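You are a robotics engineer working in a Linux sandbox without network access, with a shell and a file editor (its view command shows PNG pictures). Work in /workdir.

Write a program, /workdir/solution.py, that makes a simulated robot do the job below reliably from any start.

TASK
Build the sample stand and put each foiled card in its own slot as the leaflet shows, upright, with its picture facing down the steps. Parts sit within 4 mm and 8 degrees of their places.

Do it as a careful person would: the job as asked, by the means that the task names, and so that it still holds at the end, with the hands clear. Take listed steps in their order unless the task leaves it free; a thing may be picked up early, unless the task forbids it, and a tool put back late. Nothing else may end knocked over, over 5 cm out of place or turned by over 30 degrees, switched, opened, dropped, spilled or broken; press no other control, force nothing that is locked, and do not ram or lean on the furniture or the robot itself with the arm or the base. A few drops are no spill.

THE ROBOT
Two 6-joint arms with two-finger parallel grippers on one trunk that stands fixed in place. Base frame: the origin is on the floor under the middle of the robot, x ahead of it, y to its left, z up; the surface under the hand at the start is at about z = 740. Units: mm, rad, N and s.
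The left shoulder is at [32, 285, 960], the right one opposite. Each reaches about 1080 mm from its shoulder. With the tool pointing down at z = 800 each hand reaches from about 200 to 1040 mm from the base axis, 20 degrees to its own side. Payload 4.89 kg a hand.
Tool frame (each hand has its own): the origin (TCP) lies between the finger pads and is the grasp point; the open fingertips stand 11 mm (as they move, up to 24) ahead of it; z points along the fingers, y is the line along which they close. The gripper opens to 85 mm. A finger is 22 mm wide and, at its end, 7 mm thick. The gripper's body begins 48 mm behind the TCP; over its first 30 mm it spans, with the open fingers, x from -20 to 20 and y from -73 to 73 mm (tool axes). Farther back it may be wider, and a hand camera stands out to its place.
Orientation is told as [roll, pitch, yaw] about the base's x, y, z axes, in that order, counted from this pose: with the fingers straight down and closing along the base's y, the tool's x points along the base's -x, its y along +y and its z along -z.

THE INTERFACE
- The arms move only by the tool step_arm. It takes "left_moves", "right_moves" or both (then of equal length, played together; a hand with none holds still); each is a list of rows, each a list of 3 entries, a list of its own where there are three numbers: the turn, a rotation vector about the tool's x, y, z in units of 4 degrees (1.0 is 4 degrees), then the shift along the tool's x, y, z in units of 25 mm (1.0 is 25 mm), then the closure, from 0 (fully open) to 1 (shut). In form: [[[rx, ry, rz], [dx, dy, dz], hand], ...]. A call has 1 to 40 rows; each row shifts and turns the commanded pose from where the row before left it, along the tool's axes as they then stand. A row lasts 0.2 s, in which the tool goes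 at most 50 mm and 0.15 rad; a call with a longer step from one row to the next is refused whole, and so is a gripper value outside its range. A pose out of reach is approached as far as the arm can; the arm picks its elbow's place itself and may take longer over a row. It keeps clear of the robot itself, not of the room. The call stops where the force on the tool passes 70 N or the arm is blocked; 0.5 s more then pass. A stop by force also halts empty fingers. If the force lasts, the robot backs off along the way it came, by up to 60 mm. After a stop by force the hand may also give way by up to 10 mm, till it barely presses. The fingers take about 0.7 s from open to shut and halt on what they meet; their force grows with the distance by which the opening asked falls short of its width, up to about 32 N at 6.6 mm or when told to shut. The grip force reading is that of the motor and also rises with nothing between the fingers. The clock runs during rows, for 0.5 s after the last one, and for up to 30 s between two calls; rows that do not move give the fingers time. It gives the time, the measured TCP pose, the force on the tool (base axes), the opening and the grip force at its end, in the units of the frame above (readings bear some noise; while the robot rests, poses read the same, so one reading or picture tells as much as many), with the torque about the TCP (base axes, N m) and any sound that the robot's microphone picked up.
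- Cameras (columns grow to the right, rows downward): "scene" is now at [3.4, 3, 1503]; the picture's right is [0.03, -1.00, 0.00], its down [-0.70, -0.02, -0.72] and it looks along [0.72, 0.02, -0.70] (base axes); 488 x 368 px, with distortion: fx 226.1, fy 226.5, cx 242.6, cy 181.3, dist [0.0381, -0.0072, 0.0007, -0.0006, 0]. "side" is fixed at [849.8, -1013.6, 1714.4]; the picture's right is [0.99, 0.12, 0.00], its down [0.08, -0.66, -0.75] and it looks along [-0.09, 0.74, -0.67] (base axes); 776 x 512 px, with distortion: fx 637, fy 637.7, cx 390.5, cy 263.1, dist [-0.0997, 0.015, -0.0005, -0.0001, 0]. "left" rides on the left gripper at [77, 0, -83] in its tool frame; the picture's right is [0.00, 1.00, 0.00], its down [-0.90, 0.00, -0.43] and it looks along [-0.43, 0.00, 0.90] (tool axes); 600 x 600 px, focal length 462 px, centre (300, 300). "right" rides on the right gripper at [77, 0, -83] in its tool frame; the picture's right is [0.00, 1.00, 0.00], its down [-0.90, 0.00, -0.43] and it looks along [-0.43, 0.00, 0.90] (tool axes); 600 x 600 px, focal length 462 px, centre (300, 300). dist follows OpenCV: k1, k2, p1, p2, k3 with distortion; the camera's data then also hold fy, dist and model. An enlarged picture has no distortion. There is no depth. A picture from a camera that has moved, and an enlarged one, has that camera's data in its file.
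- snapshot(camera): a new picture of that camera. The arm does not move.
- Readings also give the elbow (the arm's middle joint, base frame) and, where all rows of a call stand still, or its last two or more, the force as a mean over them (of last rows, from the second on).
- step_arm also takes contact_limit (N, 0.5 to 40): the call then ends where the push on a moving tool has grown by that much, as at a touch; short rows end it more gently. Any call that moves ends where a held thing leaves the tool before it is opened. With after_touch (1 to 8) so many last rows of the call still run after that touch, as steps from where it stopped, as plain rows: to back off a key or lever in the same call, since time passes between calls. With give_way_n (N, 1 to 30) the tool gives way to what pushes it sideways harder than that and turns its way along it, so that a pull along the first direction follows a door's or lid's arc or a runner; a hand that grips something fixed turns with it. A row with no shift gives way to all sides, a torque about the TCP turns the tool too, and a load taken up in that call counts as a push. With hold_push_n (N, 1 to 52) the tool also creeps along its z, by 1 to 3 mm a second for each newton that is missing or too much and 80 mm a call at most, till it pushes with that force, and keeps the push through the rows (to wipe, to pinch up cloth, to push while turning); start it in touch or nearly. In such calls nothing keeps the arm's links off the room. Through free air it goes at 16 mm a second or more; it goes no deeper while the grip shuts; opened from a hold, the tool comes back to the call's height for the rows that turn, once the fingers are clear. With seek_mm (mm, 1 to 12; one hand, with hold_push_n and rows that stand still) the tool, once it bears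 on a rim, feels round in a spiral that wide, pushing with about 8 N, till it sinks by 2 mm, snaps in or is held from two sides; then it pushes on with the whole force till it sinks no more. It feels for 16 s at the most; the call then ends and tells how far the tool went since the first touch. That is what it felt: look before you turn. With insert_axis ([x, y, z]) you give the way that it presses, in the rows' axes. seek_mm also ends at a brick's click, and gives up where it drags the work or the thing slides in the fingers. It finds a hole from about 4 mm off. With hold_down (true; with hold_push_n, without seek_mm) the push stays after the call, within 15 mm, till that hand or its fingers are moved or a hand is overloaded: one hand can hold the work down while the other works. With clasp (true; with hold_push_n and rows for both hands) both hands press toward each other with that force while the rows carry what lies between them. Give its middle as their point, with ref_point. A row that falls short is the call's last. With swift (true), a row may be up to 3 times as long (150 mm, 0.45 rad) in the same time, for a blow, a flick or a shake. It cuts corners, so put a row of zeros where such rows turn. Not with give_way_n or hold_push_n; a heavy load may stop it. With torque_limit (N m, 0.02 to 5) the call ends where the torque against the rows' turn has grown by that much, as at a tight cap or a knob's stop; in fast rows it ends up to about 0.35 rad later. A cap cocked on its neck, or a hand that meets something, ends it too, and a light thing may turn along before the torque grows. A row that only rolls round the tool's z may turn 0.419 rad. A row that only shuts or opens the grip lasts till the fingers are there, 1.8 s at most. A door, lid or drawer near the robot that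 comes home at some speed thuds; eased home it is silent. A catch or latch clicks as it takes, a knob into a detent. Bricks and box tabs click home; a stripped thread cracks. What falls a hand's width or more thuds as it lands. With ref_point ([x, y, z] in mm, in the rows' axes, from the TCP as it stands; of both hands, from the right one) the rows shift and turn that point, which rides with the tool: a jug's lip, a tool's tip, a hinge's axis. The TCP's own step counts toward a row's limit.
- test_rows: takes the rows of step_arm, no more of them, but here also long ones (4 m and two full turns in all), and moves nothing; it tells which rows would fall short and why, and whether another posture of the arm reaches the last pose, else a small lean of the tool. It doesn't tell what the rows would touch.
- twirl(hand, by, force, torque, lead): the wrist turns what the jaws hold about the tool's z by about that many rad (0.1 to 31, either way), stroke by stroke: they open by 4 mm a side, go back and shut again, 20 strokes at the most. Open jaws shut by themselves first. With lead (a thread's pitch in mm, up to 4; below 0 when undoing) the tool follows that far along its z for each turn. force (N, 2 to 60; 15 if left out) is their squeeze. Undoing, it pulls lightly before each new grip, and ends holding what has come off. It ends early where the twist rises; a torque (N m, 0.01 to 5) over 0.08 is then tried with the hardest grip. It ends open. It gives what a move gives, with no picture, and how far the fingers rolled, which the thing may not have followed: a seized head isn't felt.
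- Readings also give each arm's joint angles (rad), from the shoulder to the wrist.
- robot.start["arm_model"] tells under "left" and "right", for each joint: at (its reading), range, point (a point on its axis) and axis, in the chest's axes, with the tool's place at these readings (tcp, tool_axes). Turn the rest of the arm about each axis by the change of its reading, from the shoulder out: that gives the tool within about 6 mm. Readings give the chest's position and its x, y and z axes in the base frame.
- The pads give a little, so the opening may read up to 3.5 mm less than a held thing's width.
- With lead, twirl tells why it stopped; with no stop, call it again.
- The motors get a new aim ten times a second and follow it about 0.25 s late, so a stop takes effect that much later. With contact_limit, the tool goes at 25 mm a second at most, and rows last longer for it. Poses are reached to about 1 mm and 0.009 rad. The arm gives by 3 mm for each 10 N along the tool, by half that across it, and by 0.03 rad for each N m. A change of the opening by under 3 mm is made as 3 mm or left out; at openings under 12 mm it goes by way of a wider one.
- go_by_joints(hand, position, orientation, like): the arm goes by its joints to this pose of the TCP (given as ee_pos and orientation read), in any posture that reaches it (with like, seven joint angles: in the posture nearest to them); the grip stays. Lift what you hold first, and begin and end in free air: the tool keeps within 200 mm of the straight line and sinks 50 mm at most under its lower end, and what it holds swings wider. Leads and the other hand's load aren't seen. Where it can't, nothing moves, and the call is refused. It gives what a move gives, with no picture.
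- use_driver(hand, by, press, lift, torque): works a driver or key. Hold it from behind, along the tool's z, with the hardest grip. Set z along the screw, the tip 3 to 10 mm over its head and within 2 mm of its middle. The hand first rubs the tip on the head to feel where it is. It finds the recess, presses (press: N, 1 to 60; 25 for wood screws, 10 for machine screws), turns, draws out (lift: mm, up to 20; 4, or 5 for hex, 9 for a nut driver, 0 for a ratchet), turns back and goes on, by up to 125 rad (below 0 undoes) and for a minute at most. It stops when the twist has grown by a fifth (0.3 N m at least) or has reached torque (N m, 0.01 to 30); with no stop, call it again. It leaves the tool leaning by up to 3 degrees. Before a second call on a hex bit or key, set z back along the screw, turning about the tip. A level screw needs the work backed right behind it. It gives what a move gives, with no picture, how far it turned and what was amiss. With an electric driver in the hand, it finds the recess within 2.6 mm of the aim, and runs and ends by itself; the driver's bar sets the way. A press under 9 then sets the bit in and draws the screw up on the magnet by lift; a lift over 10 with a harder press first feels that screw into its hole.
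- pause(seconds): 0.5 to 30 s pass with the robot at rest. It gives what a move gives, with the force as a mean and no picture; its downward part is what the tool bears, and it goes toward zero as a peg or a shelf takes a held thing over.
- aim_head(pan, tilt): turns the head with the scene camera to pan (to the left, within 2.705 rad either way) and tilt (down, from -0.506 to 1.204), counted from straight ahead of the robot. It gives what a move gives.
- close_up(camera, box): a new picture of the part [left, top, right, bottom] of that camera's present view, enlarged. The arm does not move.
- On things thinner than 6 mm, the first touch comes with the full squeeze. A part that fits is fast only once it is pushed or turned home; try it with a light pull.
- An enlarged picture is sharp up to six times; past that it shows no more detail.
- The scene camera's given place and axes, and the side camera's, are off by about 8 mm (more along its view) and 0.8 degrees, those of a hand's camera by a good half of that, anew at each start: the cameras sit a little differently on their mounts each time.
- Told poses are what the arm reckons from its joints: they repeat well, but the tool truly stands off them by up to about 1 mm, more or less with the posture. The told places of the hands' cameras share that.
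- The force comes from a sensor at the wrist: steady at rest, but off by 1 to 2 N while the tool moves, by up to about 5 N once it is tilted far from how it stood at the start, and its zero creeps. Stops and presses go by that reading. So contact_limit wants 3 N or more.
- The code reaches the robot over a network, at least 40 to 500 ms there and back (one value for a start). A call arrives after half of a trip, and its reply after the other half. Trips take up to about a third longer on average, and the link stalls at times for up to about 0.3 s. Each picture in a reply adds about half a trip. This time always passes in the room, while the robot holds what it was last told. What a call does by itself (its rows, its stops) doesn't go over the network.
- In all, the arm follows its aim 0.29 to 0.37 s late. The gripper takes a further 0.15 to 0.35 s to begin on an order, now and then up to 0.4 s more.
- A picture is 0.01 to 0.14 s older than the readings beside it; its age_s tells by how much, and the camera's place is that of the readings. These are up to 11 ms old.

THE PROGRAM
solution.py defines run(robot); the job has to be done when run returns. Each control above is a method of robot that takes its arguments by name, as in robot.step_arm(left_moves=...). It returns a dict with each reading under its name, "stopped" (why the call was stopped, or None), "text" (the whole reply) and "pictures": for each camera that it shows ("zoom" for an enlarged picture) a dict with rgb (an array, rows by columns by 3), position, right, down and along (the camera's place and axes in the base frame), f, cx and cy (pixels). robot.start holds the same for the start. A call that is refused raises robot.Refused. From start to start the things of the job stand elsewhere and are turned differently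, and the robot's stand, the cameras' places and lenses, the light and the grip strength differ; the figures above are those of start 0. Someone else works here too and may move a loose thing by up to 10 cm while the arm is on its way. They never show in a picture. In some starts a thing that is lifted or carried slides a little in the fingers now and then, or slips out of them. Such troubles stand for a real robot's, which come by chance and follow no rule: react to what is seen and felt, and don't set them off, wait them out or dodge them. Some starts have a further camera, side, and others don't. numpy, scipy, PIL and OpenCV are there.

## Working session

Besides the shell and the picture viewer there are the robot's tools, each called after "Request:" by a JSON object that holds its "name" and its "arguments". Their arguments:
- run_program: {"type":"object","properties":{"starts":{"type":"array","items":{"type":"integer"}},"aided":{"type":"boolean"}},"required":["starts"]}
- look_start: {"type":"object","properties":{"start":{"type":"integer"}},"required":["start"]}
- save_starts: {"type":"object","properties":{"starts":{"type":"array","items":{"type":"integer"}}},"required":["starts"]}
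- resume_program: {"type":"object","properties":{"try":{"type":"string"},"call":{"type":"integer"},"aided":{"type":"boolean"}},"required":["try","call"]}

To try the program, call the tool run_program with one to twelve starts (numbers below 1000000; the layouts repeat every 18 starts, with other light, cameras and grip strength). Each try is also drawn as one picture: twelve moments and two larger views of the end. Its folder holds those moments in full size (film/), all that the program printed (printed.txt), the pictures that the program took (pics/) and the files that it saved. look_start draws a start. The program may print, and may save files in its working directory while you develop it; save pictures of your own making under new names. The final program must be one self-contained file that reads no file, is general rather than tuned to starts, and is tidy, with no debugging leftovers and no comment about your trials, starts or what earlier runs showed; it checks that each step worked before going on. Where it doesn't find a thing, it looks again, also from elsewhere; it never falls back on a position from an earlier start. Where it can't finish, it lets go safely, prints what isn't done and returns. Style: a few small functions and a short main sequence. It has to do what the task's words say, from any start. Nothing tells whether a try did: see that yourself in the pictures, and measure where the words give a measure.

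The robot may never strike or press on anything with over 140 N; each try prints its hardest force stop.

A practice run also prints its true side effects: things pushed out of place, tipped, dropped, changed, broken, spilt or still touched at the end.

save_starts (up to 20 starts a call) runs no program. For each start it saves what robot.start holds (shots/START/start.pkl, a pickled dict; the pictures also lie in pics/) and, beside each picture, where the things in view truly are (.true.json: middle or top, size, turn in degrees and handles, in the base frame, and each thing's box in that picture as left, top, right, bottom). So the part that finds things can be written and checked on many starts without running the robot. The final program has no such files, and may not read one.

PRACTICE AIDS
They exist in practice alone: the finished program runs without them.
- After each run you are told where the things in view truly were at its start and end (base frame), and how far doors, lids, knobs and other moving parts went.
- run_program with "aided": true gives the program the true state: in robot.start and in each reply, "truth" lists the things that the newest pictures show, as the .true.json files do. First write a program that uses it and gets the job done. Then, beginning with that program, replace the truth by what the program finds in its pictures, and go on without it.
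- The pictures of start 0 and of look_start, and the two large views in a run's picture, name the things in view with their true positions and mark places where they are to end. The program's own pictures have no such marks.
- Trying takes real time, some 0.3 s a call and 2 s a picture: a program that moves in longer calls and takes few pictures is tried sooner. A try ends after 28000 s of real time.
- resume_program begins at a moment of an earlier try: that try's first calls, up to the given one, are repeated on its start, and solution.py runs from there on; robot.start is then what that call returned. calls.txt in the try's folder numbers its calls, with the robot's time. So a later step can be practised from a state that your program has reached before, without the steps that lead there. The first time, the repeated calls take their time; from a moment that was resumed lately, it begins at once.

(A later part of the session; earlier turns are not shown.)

```bash
cd /workdir && grep -n "SURVEY rail\|PLAN rail" -A1 runs/008_start5/printed.txt | cut -c1-170; sed -n '/PLAN cheek/,/PLAN rail/p' runs/008_start5/printed.txt | grep -v "STOP" | cut -c1-190 | sed -n 1,75p
```

```text
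31:SURVEY rail None [802.47 185.07 752.64] [ 0.16  0.06 -0.06]
32:SURVEY rail None [802.54 130.25 752.7 ] [  -0.25    0.01 -179.97]
33:SURVEY rail None [923.14 262.13 752.35] [ 0.05  0.13 -6.17]
34-PLAN cheek None [719.48 305.21 752.1 ] left tool z [ 0.38  0.   -0.92] x [-0.92  0.   -0.38] hold [ 0.82  0.   50.  ] spare 340 44
--
108:PLAN rail None [802.47 185.07 752.64] left tool z [-0.  0. -1.] x [-1.  0.  0.] hold [-0.    0.   26.83] spare 141 67
109-   #133 fit(1 views) rail 0.85 d=0.11 -0.21 -0.24 -0.00 -0.03 0.03
--
122:PLAN rail None [802.54 130.25 752.7 ] right tool z [ 0.26  0.   -0.97] x [-0.97  0.   -0.26] hold [-6.17  0.   28.61] spare 52 99
123-   #155 fit(1 views) rail 0.94 d=-0.09 0.34 -0.31 0.02 -0.05 0.02
--
137:PLAN rail None [923.14 262.13 752.35] left tool z [ 0.38 -0.04 -0.92] x [-0.92  0.1  -0.38] hold [ 9.12 -0.   28.84] spare 142 34
138-   #177 fit(1 views) rail 0.87 d=-16.06 0.17 0.02 -0.01 -0.09 0.05
PLAN cheek None [719.48 305.21 752.1 ] left tool z [ 0.38  0.   -0.92] x [-0.92  0.   -0.38] hold [ 0.82  0.   50.  ] spare 340 44
   #27 fit(1 views) cheek 0.98 d=-0.06 -0.13 -0.11 -0.01 -0.01 -0.01
   #29 feel went [  2.    0.  -74.3] left 1.49 F [-1.6, 1.4, 0.4] T [-0.19, -0.2, -0.07] 
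   #30 grip 0 -> 12.1  32.2 N  F [-1.7, 1.5, -0.2]
   #34 fit(2 views) cheek* 0.90 d=0.20 0.10 0.10 -0.22 -2.11 0.05 | plinth 0.80 d=-0.01 -0.11 -0.14 -0.07 -0.07 -0.10 | cam 0.00 d=-0.04 0.02 0.03 0.04 -0.01 0.01
   #36 feel went [ -0.3  -0.1 -13.7] left 0.44 F [-1.7, 0.4, -0.3] T [-0.1, -0.23, -0.01] 
   #38 fit(3 views) cheek* 0.88 d=-0.07 -0.02 0.18 -0.13 0.21 -0.06 | plinth 0.76 d=-0.81 0.08 0.24 0.00 0.05 0.06 | cam 0.00 d=-0.01 0.05 0.00 0.02 0.00 0.01
   #39 feel went [-1.   1.2 -2.1] left 0.22 F [-0.9, 0.7, 0.2] T [-0.11, -0.08, -0.04] miss -0.25 | 0.69 0.34
   #40 feel went [-0.1 -0.6 -2.6] left 0.73 F [-1.1, 1.0, -0.5] T [-0.16, -0.15, -0.04] miss -0.35 | 0.42 0.22
   #41 feel went [-0.2  0.1  0.1] left 1.12 F [-0.9, 0.6, 0.1] T [-0.11, -0.09, -0.02] miss -0.16 | 0.19 -0.16
   #42 feel went [-0.2  0.  -4.4] left 0.63 F [1.0, 0.4, 1.9] T [-0.1, 0.02, -0.01] miss -0.41 | 0.19 -0.16
   #43 feel went [ 0.4 -0.1 -1.3] left 8.60 F [0.4, 0.2, 0.9] T [-0.14, -0.13, 0.02] miss -0.01 | -0.05 -0.14
   #47 fit(2 views) cheek* 0.87 d=0.03 -0.03 -0.06 0.15 1.40 0.03 | plinth 0.84 d=0.25 -0.11 -0.05 0.02 0.02 -0.02 | cam 0.00 d=0.01 0.06 0.00 0.02 0.00 0.02
   #49 feel went [  0.3  -0.4 -12.6] left 0.61 F [-1.3, 1.1, -0.7] T [-0.2, -0.2, -0.04] miss 0.68 | -0.17 -0.77
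   #51 fit(3 views) cheek* 0.84 d=0.28 -0.02 -0.03 0.06 -0.50 -0.03 | plinth 0.81 d=-0.06 -0.03 0.09 -0.01 0.02 -0.02 | cam 0.00 d=-0.01 0.00 0.02 0.02 0.01 0.01
   #52 feel went [ 0.2 -0.1 -2.2] left 0.30 F [-1.2, -0.1, 0.4] T [-0.03, -0.13, 0.03] miss 0.43 | -0.22 0.38
   #53 feel went [-1.3 -0.1 -1.2] left 0.86 F [-1.3, -0.1, -0.1] T [-0.02, -0.14, 0.02] miss -0.42 | 0.49 0.11
   #54 feel went [ 1.7  1.4 -3.4] left 0.90 F [-1.6, 0.5, -1.0] T [-0.09, -0.24, 0.0] miss 0.64 | 0.47 0.22
   #55 feel went [-1.2  0.1 -3.6] left 1.85 F [-1.2, 0.4, 1.3] T [-0.1, -0.14, 0.0] miss -0.61 | 0.59 0.39
   #59 fit(2 views) cheek* 0.87 d=-0.10 -0.00 0.13 0.05 0.07 -0.01 | plinth 0.82 d=-0.08 0.07 -0.01 0.05 0.03 0.04 | cam 0.00 d=0.02 0.01 0.01 0.02 0.00 0.01
   #61 feel went [ -0.4   0.2 -13.3] left 0.37 F [-1.6, -0.1, -0.9] T [-0.01, -0.24, 0.02] miss 0.38 | 0.55 0.23
   #63 fit(3 views) cheek* 0.88 d=0.20 0.01 -0.14 0.07 -0.32 0.01 | plinth 0.80 d=-0.05 0.07 0.04 -0.02 -0.01 0.02 | cam 0.00 d=-0.00 0.01 -0.01 0.02 -0.00 0.01
   #64 feel went [ 0.  -0.2 -1.4] left 0.63 F [-1.2, 1.3, -0.3] T [-0.21, -0.14, -0.06] miss 0.30 | -0.09 -0.69
   #65 feel went [ 0.3 -0.2 -3.3] left 0.47 F [-2.0, 1.0, -0.3] T [-0.17, -0.25, -0.04] miss 0.60 | -0.46 0.26
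   #66 feel went [-1.4  0.2 -1. ] left 0.45 F [-2.0, 0.0, -0.7] T [0.0, -0.29, 0.01] miss -0.36 | 0.21 0.00
   #67 feel went [-0.7  0.2 -4. ] left 1.24 F [0.0, 0.4, 1.9] T [-0.06, -0.05, 0.0] miss -1.31 | 0.30 0.13
   #68 feel went [-0.1  0.3 -3.3] left 6.05 F [-0.4, 0.8, 1.2] T [-0.17, -0.11, -0.02] miss -1.41 | 0.60 0.43
   #72 fit(2 views) cheek* 0.87 d=0.23 -0.02 0.37 0.01 2.73 -0.00 | plinth 0.79 d=0.12 0.02 0.14 0.01 0.03 -0.02 | cam 0.00 d=-0.02 -0.02 0.03 0.03 -0.00 0.01
   #74 feel went [ -0.2   0.2 -14.5] left 0.67 F [-1.0, 0.4, -0.6] T [-0.09, -0.15, -0.03] miss -0.11 | 0.25 0.15
   #76 fit(3 views) cheek* 0.85 d=0.12 -0.03 -0.71 0.03 0.43 -0.03 | plinth 0.82 d=-0.11 0.01 -0.11 0.05 0.08 0.01 | cam 0.00 d=-0.00 -0.03 -0.01 0.02 -0.01 0.01
   #77 feel went [ 0.1 -0.1  0. ] left 1.01 F [-1.7, 0.8, -1.1] T [-0.13, -0.25, -0.05] miss 0.32 | 0.13 -0.01
   #78 feel went [ 0.1 -0.1 -3.4] left 0.42 F [-1.3, 0.4, -0.5] T [-0.09, -0.18, -0.03] miss 0.33 | 0.03 -0.11
   #79 feel went [ 0.   0.  -2.3] left 0.30 F [-1.7, 0.7, -1.1] T [-0.13, -0.27, -0.03] miss -0.11 | 0.03 -0.11
   #80 feel went [ 0.6 -0.1 -3.9] left 1.26 F [-0.5, 0.2, -0.3] T [-0.07, -0.15, -0.02] miss 0.49 | -0.07 -0.21
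   #81 feel went [ 0.   0.  -0.1] left 8.28 F [0.0, -0.1, -0.3] T [-0.09, -0.18, 0.0] miss 0.49 | -0.07 -0.21
   #85 fit(2 views) cheek* 0.83 d=-0.11 -0.02 0.61 -0.02 -0.29 -0.01 | plinth 0.79 d=-0.03 -0.09 -0.08 -0.04 -0.08 -0.03 | cam 0.00 d=0.00 -0.02 0.03 0.02 0.00 0.00
   #87 feel went [  0.    0.3 -13.3] left 0.42 F [-2.6, 0.3, -0.2] T [-0.07, -0.33, -0.02] miss -0.04 | -0.18 0.74
   #89 fit(3 views) cheek* 0.86 d=0.01 -0.03 -1.14 -0.06 0.93 -0.05 | plinth 0.82 d=-0.04 0.12 0.06 -0.06 -0.06 0.02 | cam 0.00 d=0.01 0.02 -0.04 0.01 -0.01 0.01
   #90 feel went [ 0.1  0.  -1.3] left 0.32 F [-1.6, 0.8, -0.6] T [-0.14, -0.21, -0.05] miss 0.41 | 0.26 -0.08
   #91 feel went [-0.1  0.  -1.4] left 0.61 F [-1.5, 1.0, -0.2] T [-0.16, -0.18, -0.07] miss 0.31 | 0.28 -0.00
   #92 feel went [ 0.3  0.  -2.3] left 0.42 F [-2.2, 0.5, -0.9] T [-0.09, -0.31, -0.02] miss 0.61 | 0.26 -0.08
   #93 feel went [ 0.2  0.1 -4.5] left 0.55 F [-1.7, -0.7, -0.7] T [0.05, -0.24, 0.05] miss 0.81 | 0.36 0.03
   #94 feel went [-0.1 -0.4 -7.2] left 1.49 F [-1.9, 0.6, 0.5] T [-0.08, -0.29, -0.03] miss 0.76 | -0.02 -0.30
   #95 grip 21 -> 21.1  0.1 N  F [-2.1, 0.9, 0.5]
   #97 fit(1 views) cheek 0.93 d=-0.46 0.12 -0.62 -0.05 -0.04 0.14 | plinth 0.93 d=-0.40 -0.05 -0.05 0.18 0.04 0.14
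PLAN cheek None [886.47 305.35 751.5 ] left tool z [-0.  0. -1.] x [-1. -0.  0.] hold [10.  0. 48.] spare 73 73
   #99 fit(1 views) cheek 0.88 d=-0.58 -0.17 -0.01 -0.03 0.00 -0.11
   #101 feel went [ -0.5   0.3 -75. ] left 0.42 F [-0.1, -1.2, 0.8] T [0.15, 0.0, 0.02] 
   #102 grip 0 -> 12.1  32.0 N  F [-0.1, -1.1, 0.8]
   #106 fit(2 views) cheek* 0.89 d=0.43 0.19 0.42 -0.22 0.76 0.02 | plinth 0.88 d=0.93 -0.02 -0.00 -0.22 -0.13 -0.13 | cam 0.00 d=0.09 -0.02 0.03 0.03 0.02 0.01
   #108 feel went [ -0.2  -0.3 -14.3] left 0.51 F [0.0, -1.2, -0.2] T [0.13, 0.02, 0.02] 
   #110 fit(3 views) cheek* 0.86 d=-0.08 0.04 -0.02 -0.04 0.24 0.04 | plinth 0.84 d=-0.05 0.11 0.35 0.06 0.03 0.14 | cam 0.00 d=0.01 -0.03 0.02 0.05 0.02 0.01
   #111 feel went [-0.2 -0.2 -0.9] left 0.30 F [-0.6, -0.9, -0.4] T [0.1, -0.08, 0.02] miss 0.10 | 0.31 -0.28
   #112 feel went [ 0.4  0.5 -1.9] left 0.65 F [0.1, -0.5, -0.8] T [0.05, 0.03, 0.01] miss 0.12 | 0.86 0.27
   #113 feel went [ 0.1  0.1 -2.3] left 0.33 F [-0.6, -0.4, -0.1] T [0.03, -0.07, 0.01] miss 0.17 | -0.17 0.54
   #114 feel went [-0.1  0.  -5. ] left 0.10 F [-0.8, -0.7, -1.0] T [0.07, -0.09, 0.01] miss 0.07 | -0.09 0.49
   #115 feel went [ 0.3 -0.1  0. ] left 8.17 F [-0.7, -0.8, 0.2] T [0.09, -0.04, 0.0] miss 0.37 | -0.28 0.29
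   #119 fit(2 views) cheek* 0.90 d=-0.24 -0.06 0.39 0.02 -1.14 -0.01 | plinth 0.89 d=-0.33 -0.09 0.01 -0.06 -0.04 -0.08 | cam 0.00 d=0.10 -0.00 0.00 0.04 0.02 0.00
   #121 feel went [ -0.6   0.1 -14.4] left 0.41 F [-0.1, -0.3, -0.4] T [0.03, 0.01, 0.02] miss 0.30 | -0.55 0.00
   #123 fit(3 views) cheek* 0.88 d=0.02 -0.01 -0.00 -0.01 -0.09 0.00 | plinth 0.88 d=-0.02 0.24 0.11 -0.01 0.02 0.03 | cam 0.00 d=0.02 -0.01 -0.02 0.04 0.01 0.00
   #124 feel went [-1.  -0.5 -2.1] left 1.12 F [0.5, -0.2, -0.5] T [0.0, 0.09, 0.01] miss -0.79 | -0.17 -0.71
   #125 feel went [ 1.6  1.2 -1.8] left 0.66 F [-0.7, 0.3, -0.9] T [-0.08, -0.08, 0.03] miss 0.81 | -0.01 0.52
   #126 feel went [-1.2  0.5 -2.7] left 0.88 F [-1.0, -1.3, -0.8] T [0.17, -0.13, 0.03] miss -0.48 | 0.73 0.20
   #127 feel went [ 0.4 -0.2 -3.5] left 1.57 F [0.6, -1.5, 0.0] T [0.12, -0.06, 0.03] miss -0.13 | 0.36 -0.04
   #128 feel went [ 0.1 -0.4 -7.6] left 1.20 F [-1.2, -0.4, 1.7] T [0.07, -0.2, 0.03] miss 0.53 | 0.05 -0.35
   #129 grip 21 -> 21.1  0.1 N  F [-0.3, -0.9, 0.1]
   #131 fit(1 views) cheek 0.82 d=-0.43 -0.54 0.12 0.23 0.22 -0.32 | plinth 0.90 d=-0.33 0.00 -0.24 -0.03 0.07 -0.01
PLAN rail None [802.47 185.07 752.64] left tool z [-0.  0. -1.] x [-1.  0.  0.] hold [-0.    0.   26.83] spare 141 67
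```

```bash
cd /workdir && cp solution.py sol_008.py && cp core.py core_v2.py && sed -n 40,46p runs/008_start5/calls.txt | cut -c1-150; cat > solution.py <<'E'
import numpy as np
from scipy.spatial.transform import Rotation
def run(robot):
    r=robot.start
    R=Rotation.from_euler('xyz',r['left_orientation']).as_matrix()@np.diag([-1,1,-1])
    print(r['t'],r['left_ee_pos'],r['left_orientation'],r['left_contact_force'],r['left_torque'])
    ax=(R.T@[0,0,-1]).tolist()
    r=robot.step_arm(left_moves=[[[0,0,0],[0,0,0],1.0]]*3,hold_push_n=8,seek_mm=2.5,insert_axis=ax)
    print(r['t'],r['left_ee_pos'],r['left_orientation'],r['left_contact_force'],r['left_torque'])
    print(r['text'].split('head pan')[1])
E
```

```text
40 105.8 s step_arm
41 106.9 s step_arm
42 110.0 s step_arm
43 111.7 s step_arm
44 114.0 s step_arm
45 115.9 s step_arm
46 116.2 s snapshot
```

Request:
{"name": "resume_program", "arguments": {"try": "008_start5", "call": 42}}

```text
start 5: the program ran to its end; ended at 116 s after 1 calls; force stops 0; side effects: sample cheek0 is still touched; picture: runs/009_start5/film.png
truly, at the start (base frame, mm): stepped cheek middle [720.0, 305.0, 798.0], turned -90.0 degrees; stepped cheek middle [886.0, 305.0, 798.0], turned -90.0 degrees; card rail middle [908.0, 264.0, 761.0], turned 174.0 degrees; flower sample middle [753.0, -333.0, 789.0], turned -90.0 degrees; star sample middle [853.0, -247.0, 789.0], turned -90.0 degrees; wreath sample middle [703.0, -247.0, 789.0], turned -90.0 degrees; card rail middle [803.0, 185.0, 761.0], turned 0.0 degrees; star sample middle [803.0, -333.0, 789.0], turned -90.0 degrees; wreath sample middle [903.0, -247.0, 789.0], turned -90.0 degrees; flower sample middle [703.0, -333.0, 789.0], turned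 -90.0 degrees; card rail middle [803.0, 130.0, 761.0], turned 0.0 degrees; wreath sample middle [803.0, -247.0, 789.0], turned -90.0 degrees; flower sample middle [753.0, -247.0, 789.0], turned -90.0 degrees; star sample middle [853.0, -333.0, 789.0], turned -90.0 degrees; folded blue t-shirt middle [824.0, 475.0, 771.0], turned -89.0 degrees; folded blue t-shirt middle [823.0, 466.0, 750.0], turned -91.0 degrees
truly, at the end (base frame, mm): stepped cheek middle [812.0, -150.0, 807.0], turned -90.0 degrees; stepped cheek middle [886.0, 305.0, 798.0], turned -90.0 degrees; card rail middle [908.0, 264.0, 761.0], turned 174.0 degrees; flower sample middle [753.0, -333.0, 789.0], turned -90.0 degrees; star sample middle [853.0, -247.0, 789.0], turned -90.0 degrees; wreath sample middle [703.0, -247.0, 789.0], turned -90.0 degrees; card rail middle [803.0, 185.0, 761.0], turned 0.0 degrees; star sample middle [803.0, -333.0, 789.0], turned -90.0 degrees; wreath sample middle [903.0, -247.0, 789.0], turned -90.0 degrees; flower sample middle [703.0, -333.0, 789.0], turned -90.0 degrees; card rail middle [803.0, 130.0, 761.0], turned 0.0 degrees; wreath sample middle [803.0, -247.0, 789.0], turned -90.0 degrees; flower sample middle [753.0, -247.0, 789.0], turned -90.0 degrees; star sample middle [853.0, -333.0, 789.0], turned -90.0 degrees; work board middle [803.0, -25.0, 752.0], turned -90.0 degrees; stand plinth middle [812.0, -45.0, 761.0], turned -90.0 degrees
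110.0 [813.8, -150.0, 818.0] [0.001, -0.365, -0.005] [1.0, 0.4, 1.9] [-0.1, 0.02, -0.01]
115.9 [814.0, -149.7, 809.8] [-0.005, -0.388, -0.007] [-0.7, 0.7, 1.7] [-0.11, -0.27, -0.01]
, tilt: [-0.003, 0.757]
stopped in row 3 (left hand): it sank and bears again, or is held from two sides; the commanded pose is now the measured one
```

```bash
cd /workdir && cp sol_008.py solution.py && sed -n '/PLAN none/,/PLAN card/p' runs/008_start8/printed.txt | cut -c1-200 | head -24; cat show.py; ls runs/008_start8/pics | sed -n 30,50p
```

```text
PLAN none
PLAN rail None [974.67 140.02 747.87] left tool z [ 0.09 -0.67 -0.74] x [-0.07  0.73 -0.68] hold [-16.85   0.    26.92] spare 26 315
   #111 fit(1 views) rail 0.86 d=-0.34 -1.24 -0.34 -0.30 -0.20 -0.37
   #113 feel went [  0.    1.9 -20.9] left 0.71 F [-0.3, 1.0, 1.1] T [0.04, -0.05, 0.02] 
   #114 grip 0 -> 21.3  37.1 N  F [-0.7, 1.2, 7.1]
   #117 fit(1 views) rail* 0.23 d=1.73 0.59 -0.79 0.04 -0.11 0.38
   #118 STOP stopped in row 13 (left hand): touch
   #118 feel went [ -0.2  -1.  -11.6] left 10.81 F [-2.9, 2.3, -0.1] T [-0.23, -0.4, -0.23] 
   #119 grip 29 -> 28.9  0.0 N  F [-3.0, 2.7, -0.2]
PLAN rail None [784.86 194.74 759.65] right tool z [ 0.39  0.   -0.92] x [-0.92  0.   -0.39] hold [-9.12  0.   28.84] spare 45 66
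   #123 fit(1 views) rail 0.46 d=-9.57 -0.98 -0.86 -0.01 0.21 -0.92
   #125 feel went [  0.1  -0.7 -21.3] left 0.26 F [1.2, 0.9, 0.1] T [-0.13, 0.18, -0.04] 
   #126 grip 0 -> 20.0  37.1 N  F [1.6, 1.0, 0.2]
   #130 fit(2 views) rail* 0.67 d=5.07 0.14 -5.73 -0.10 -0.24 0.07 | cheek 0.92 d=0.40 -0.92 0.45 0.10 0.02 -0.02 | cheek 0.96 d=0.08 -0.21 0.05 0.06 0.05 0.01 | cam 0.00 d=-0.01 -0.05 -0.14 0.02 0.06
   #132 feel went [  0.1  -1.  -14. ] left 0.36 F [1.7, -0.3, -1.3] T [0.06, 0.22, 0.09] 
   #134 fit(3 views) rail* 0.65 d=0.13 -0.09 -0.21 -0.10 -0.05 0.06 | cheek 0.90 d=-0.22 -0.03 0.22 -0.02 -0.15 0.05 | cheek 0.96 d=0.01 -0.05 -0.20 -0.04 0.08 0.10 | cam 0.00 d=-0.01 -0.01 -0.09 0.02
   #135 feel went [-0.9 -0.1 -1.6] left 0.42 F [1.9, 0.2, -0.7] T [-0.01, 0.25, 0.09] miss -0.36 | 0.38 -0.23
   #136 feel went [-0.2  0.2 -2.1] left 0.30 F [2.5, -0.1, -1.0] T [0.03, 0.32, 0.13] miss -0.16 | 0.58 -0.03
   #137 feel went [ 1.2 -0.1 -1.9] left 0.24 F [2.1, -0.3, -0.7] T [0.19, 0.3, 0.14] miss -0.22 | -0.03 -0.60
   #138 STOP stopped in row 6 (right hand): touch
   #138 feel went [ 0.4  0.1 -0.8] left 4.22 F [2.1, -0.2, -0.5] T [0.26, 0.31, 0.14] miss -0.05 | -0.43 -1.00
   #142 fit(2 views) rail* 0.89 d=7.06 0.01 -0.93 -0.09 -0.05 -0.03 | cheek 0.94 d=-0.13 -0.03 0.00 0.05 -0.08 -0.05 | cheek 0.94 d=-0.40 -0.07 0.01 -0.00 -0.07 -0.03 | cam 0.00 d=0.02 -0.01 -0.07 -0.
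   #144 feel went [  0.3   0.4 -13.5] left 0.67 F [1.9, 0.0, -1.3] T [0.04, 0.25, 0.08] miss 0.44 | 0.46 -0.11
   #146 fit(3 views) rail* 0.89 d=-0.27 0.02 0.32 -0.10 0.11 -0.04 | cheek 0.90 d=0.31 0.04 0.11 -0.04 -0.18 0.10 | cheek 0.95 d=-0.04 0.08 -0.04 -0.00 0.03 0.05 | cam 0.00 d=-0.02 -0.01 -0.18 0.00 0.
"""show.py RUN n n n : raw pictures of these calls"""
import sys
from replay import *
log=load(sys.argv[1]);ids=list(map(int,sys.argv[2:]))
if not ids: ids=[i for i,l in enumerate(log) if i and 'pictures' in l[2] and l[2]['pictures']]
ims=[list(dec(log[i][2])['pictures'].values())[0]['rgb'] for i in ids]
c=min(len(ims),4 if len(ims)>6 else 3 if len(ims)>4 else 2)
montage(ims,'pics/m.png',c,{1:1000,2:900,3:660,4:500}[c],ids)
031_right.png
035_left.json
035_left.png
044_left.json
044_left.png
045_zoom.json
045_zoom.png
048_left.json
048_left.png
049_zoom.json
049_zoom.png
059_left.json
059_left.png
062_left.json
062_left.png
070_left.json
070_left.png
071_zoom.json
071_zoom.png
074_left.json
074_left.png
```

```bash
cd /workdir && python3 show.py 008_start8 111 117 123 129
```

```text
(no output)
```

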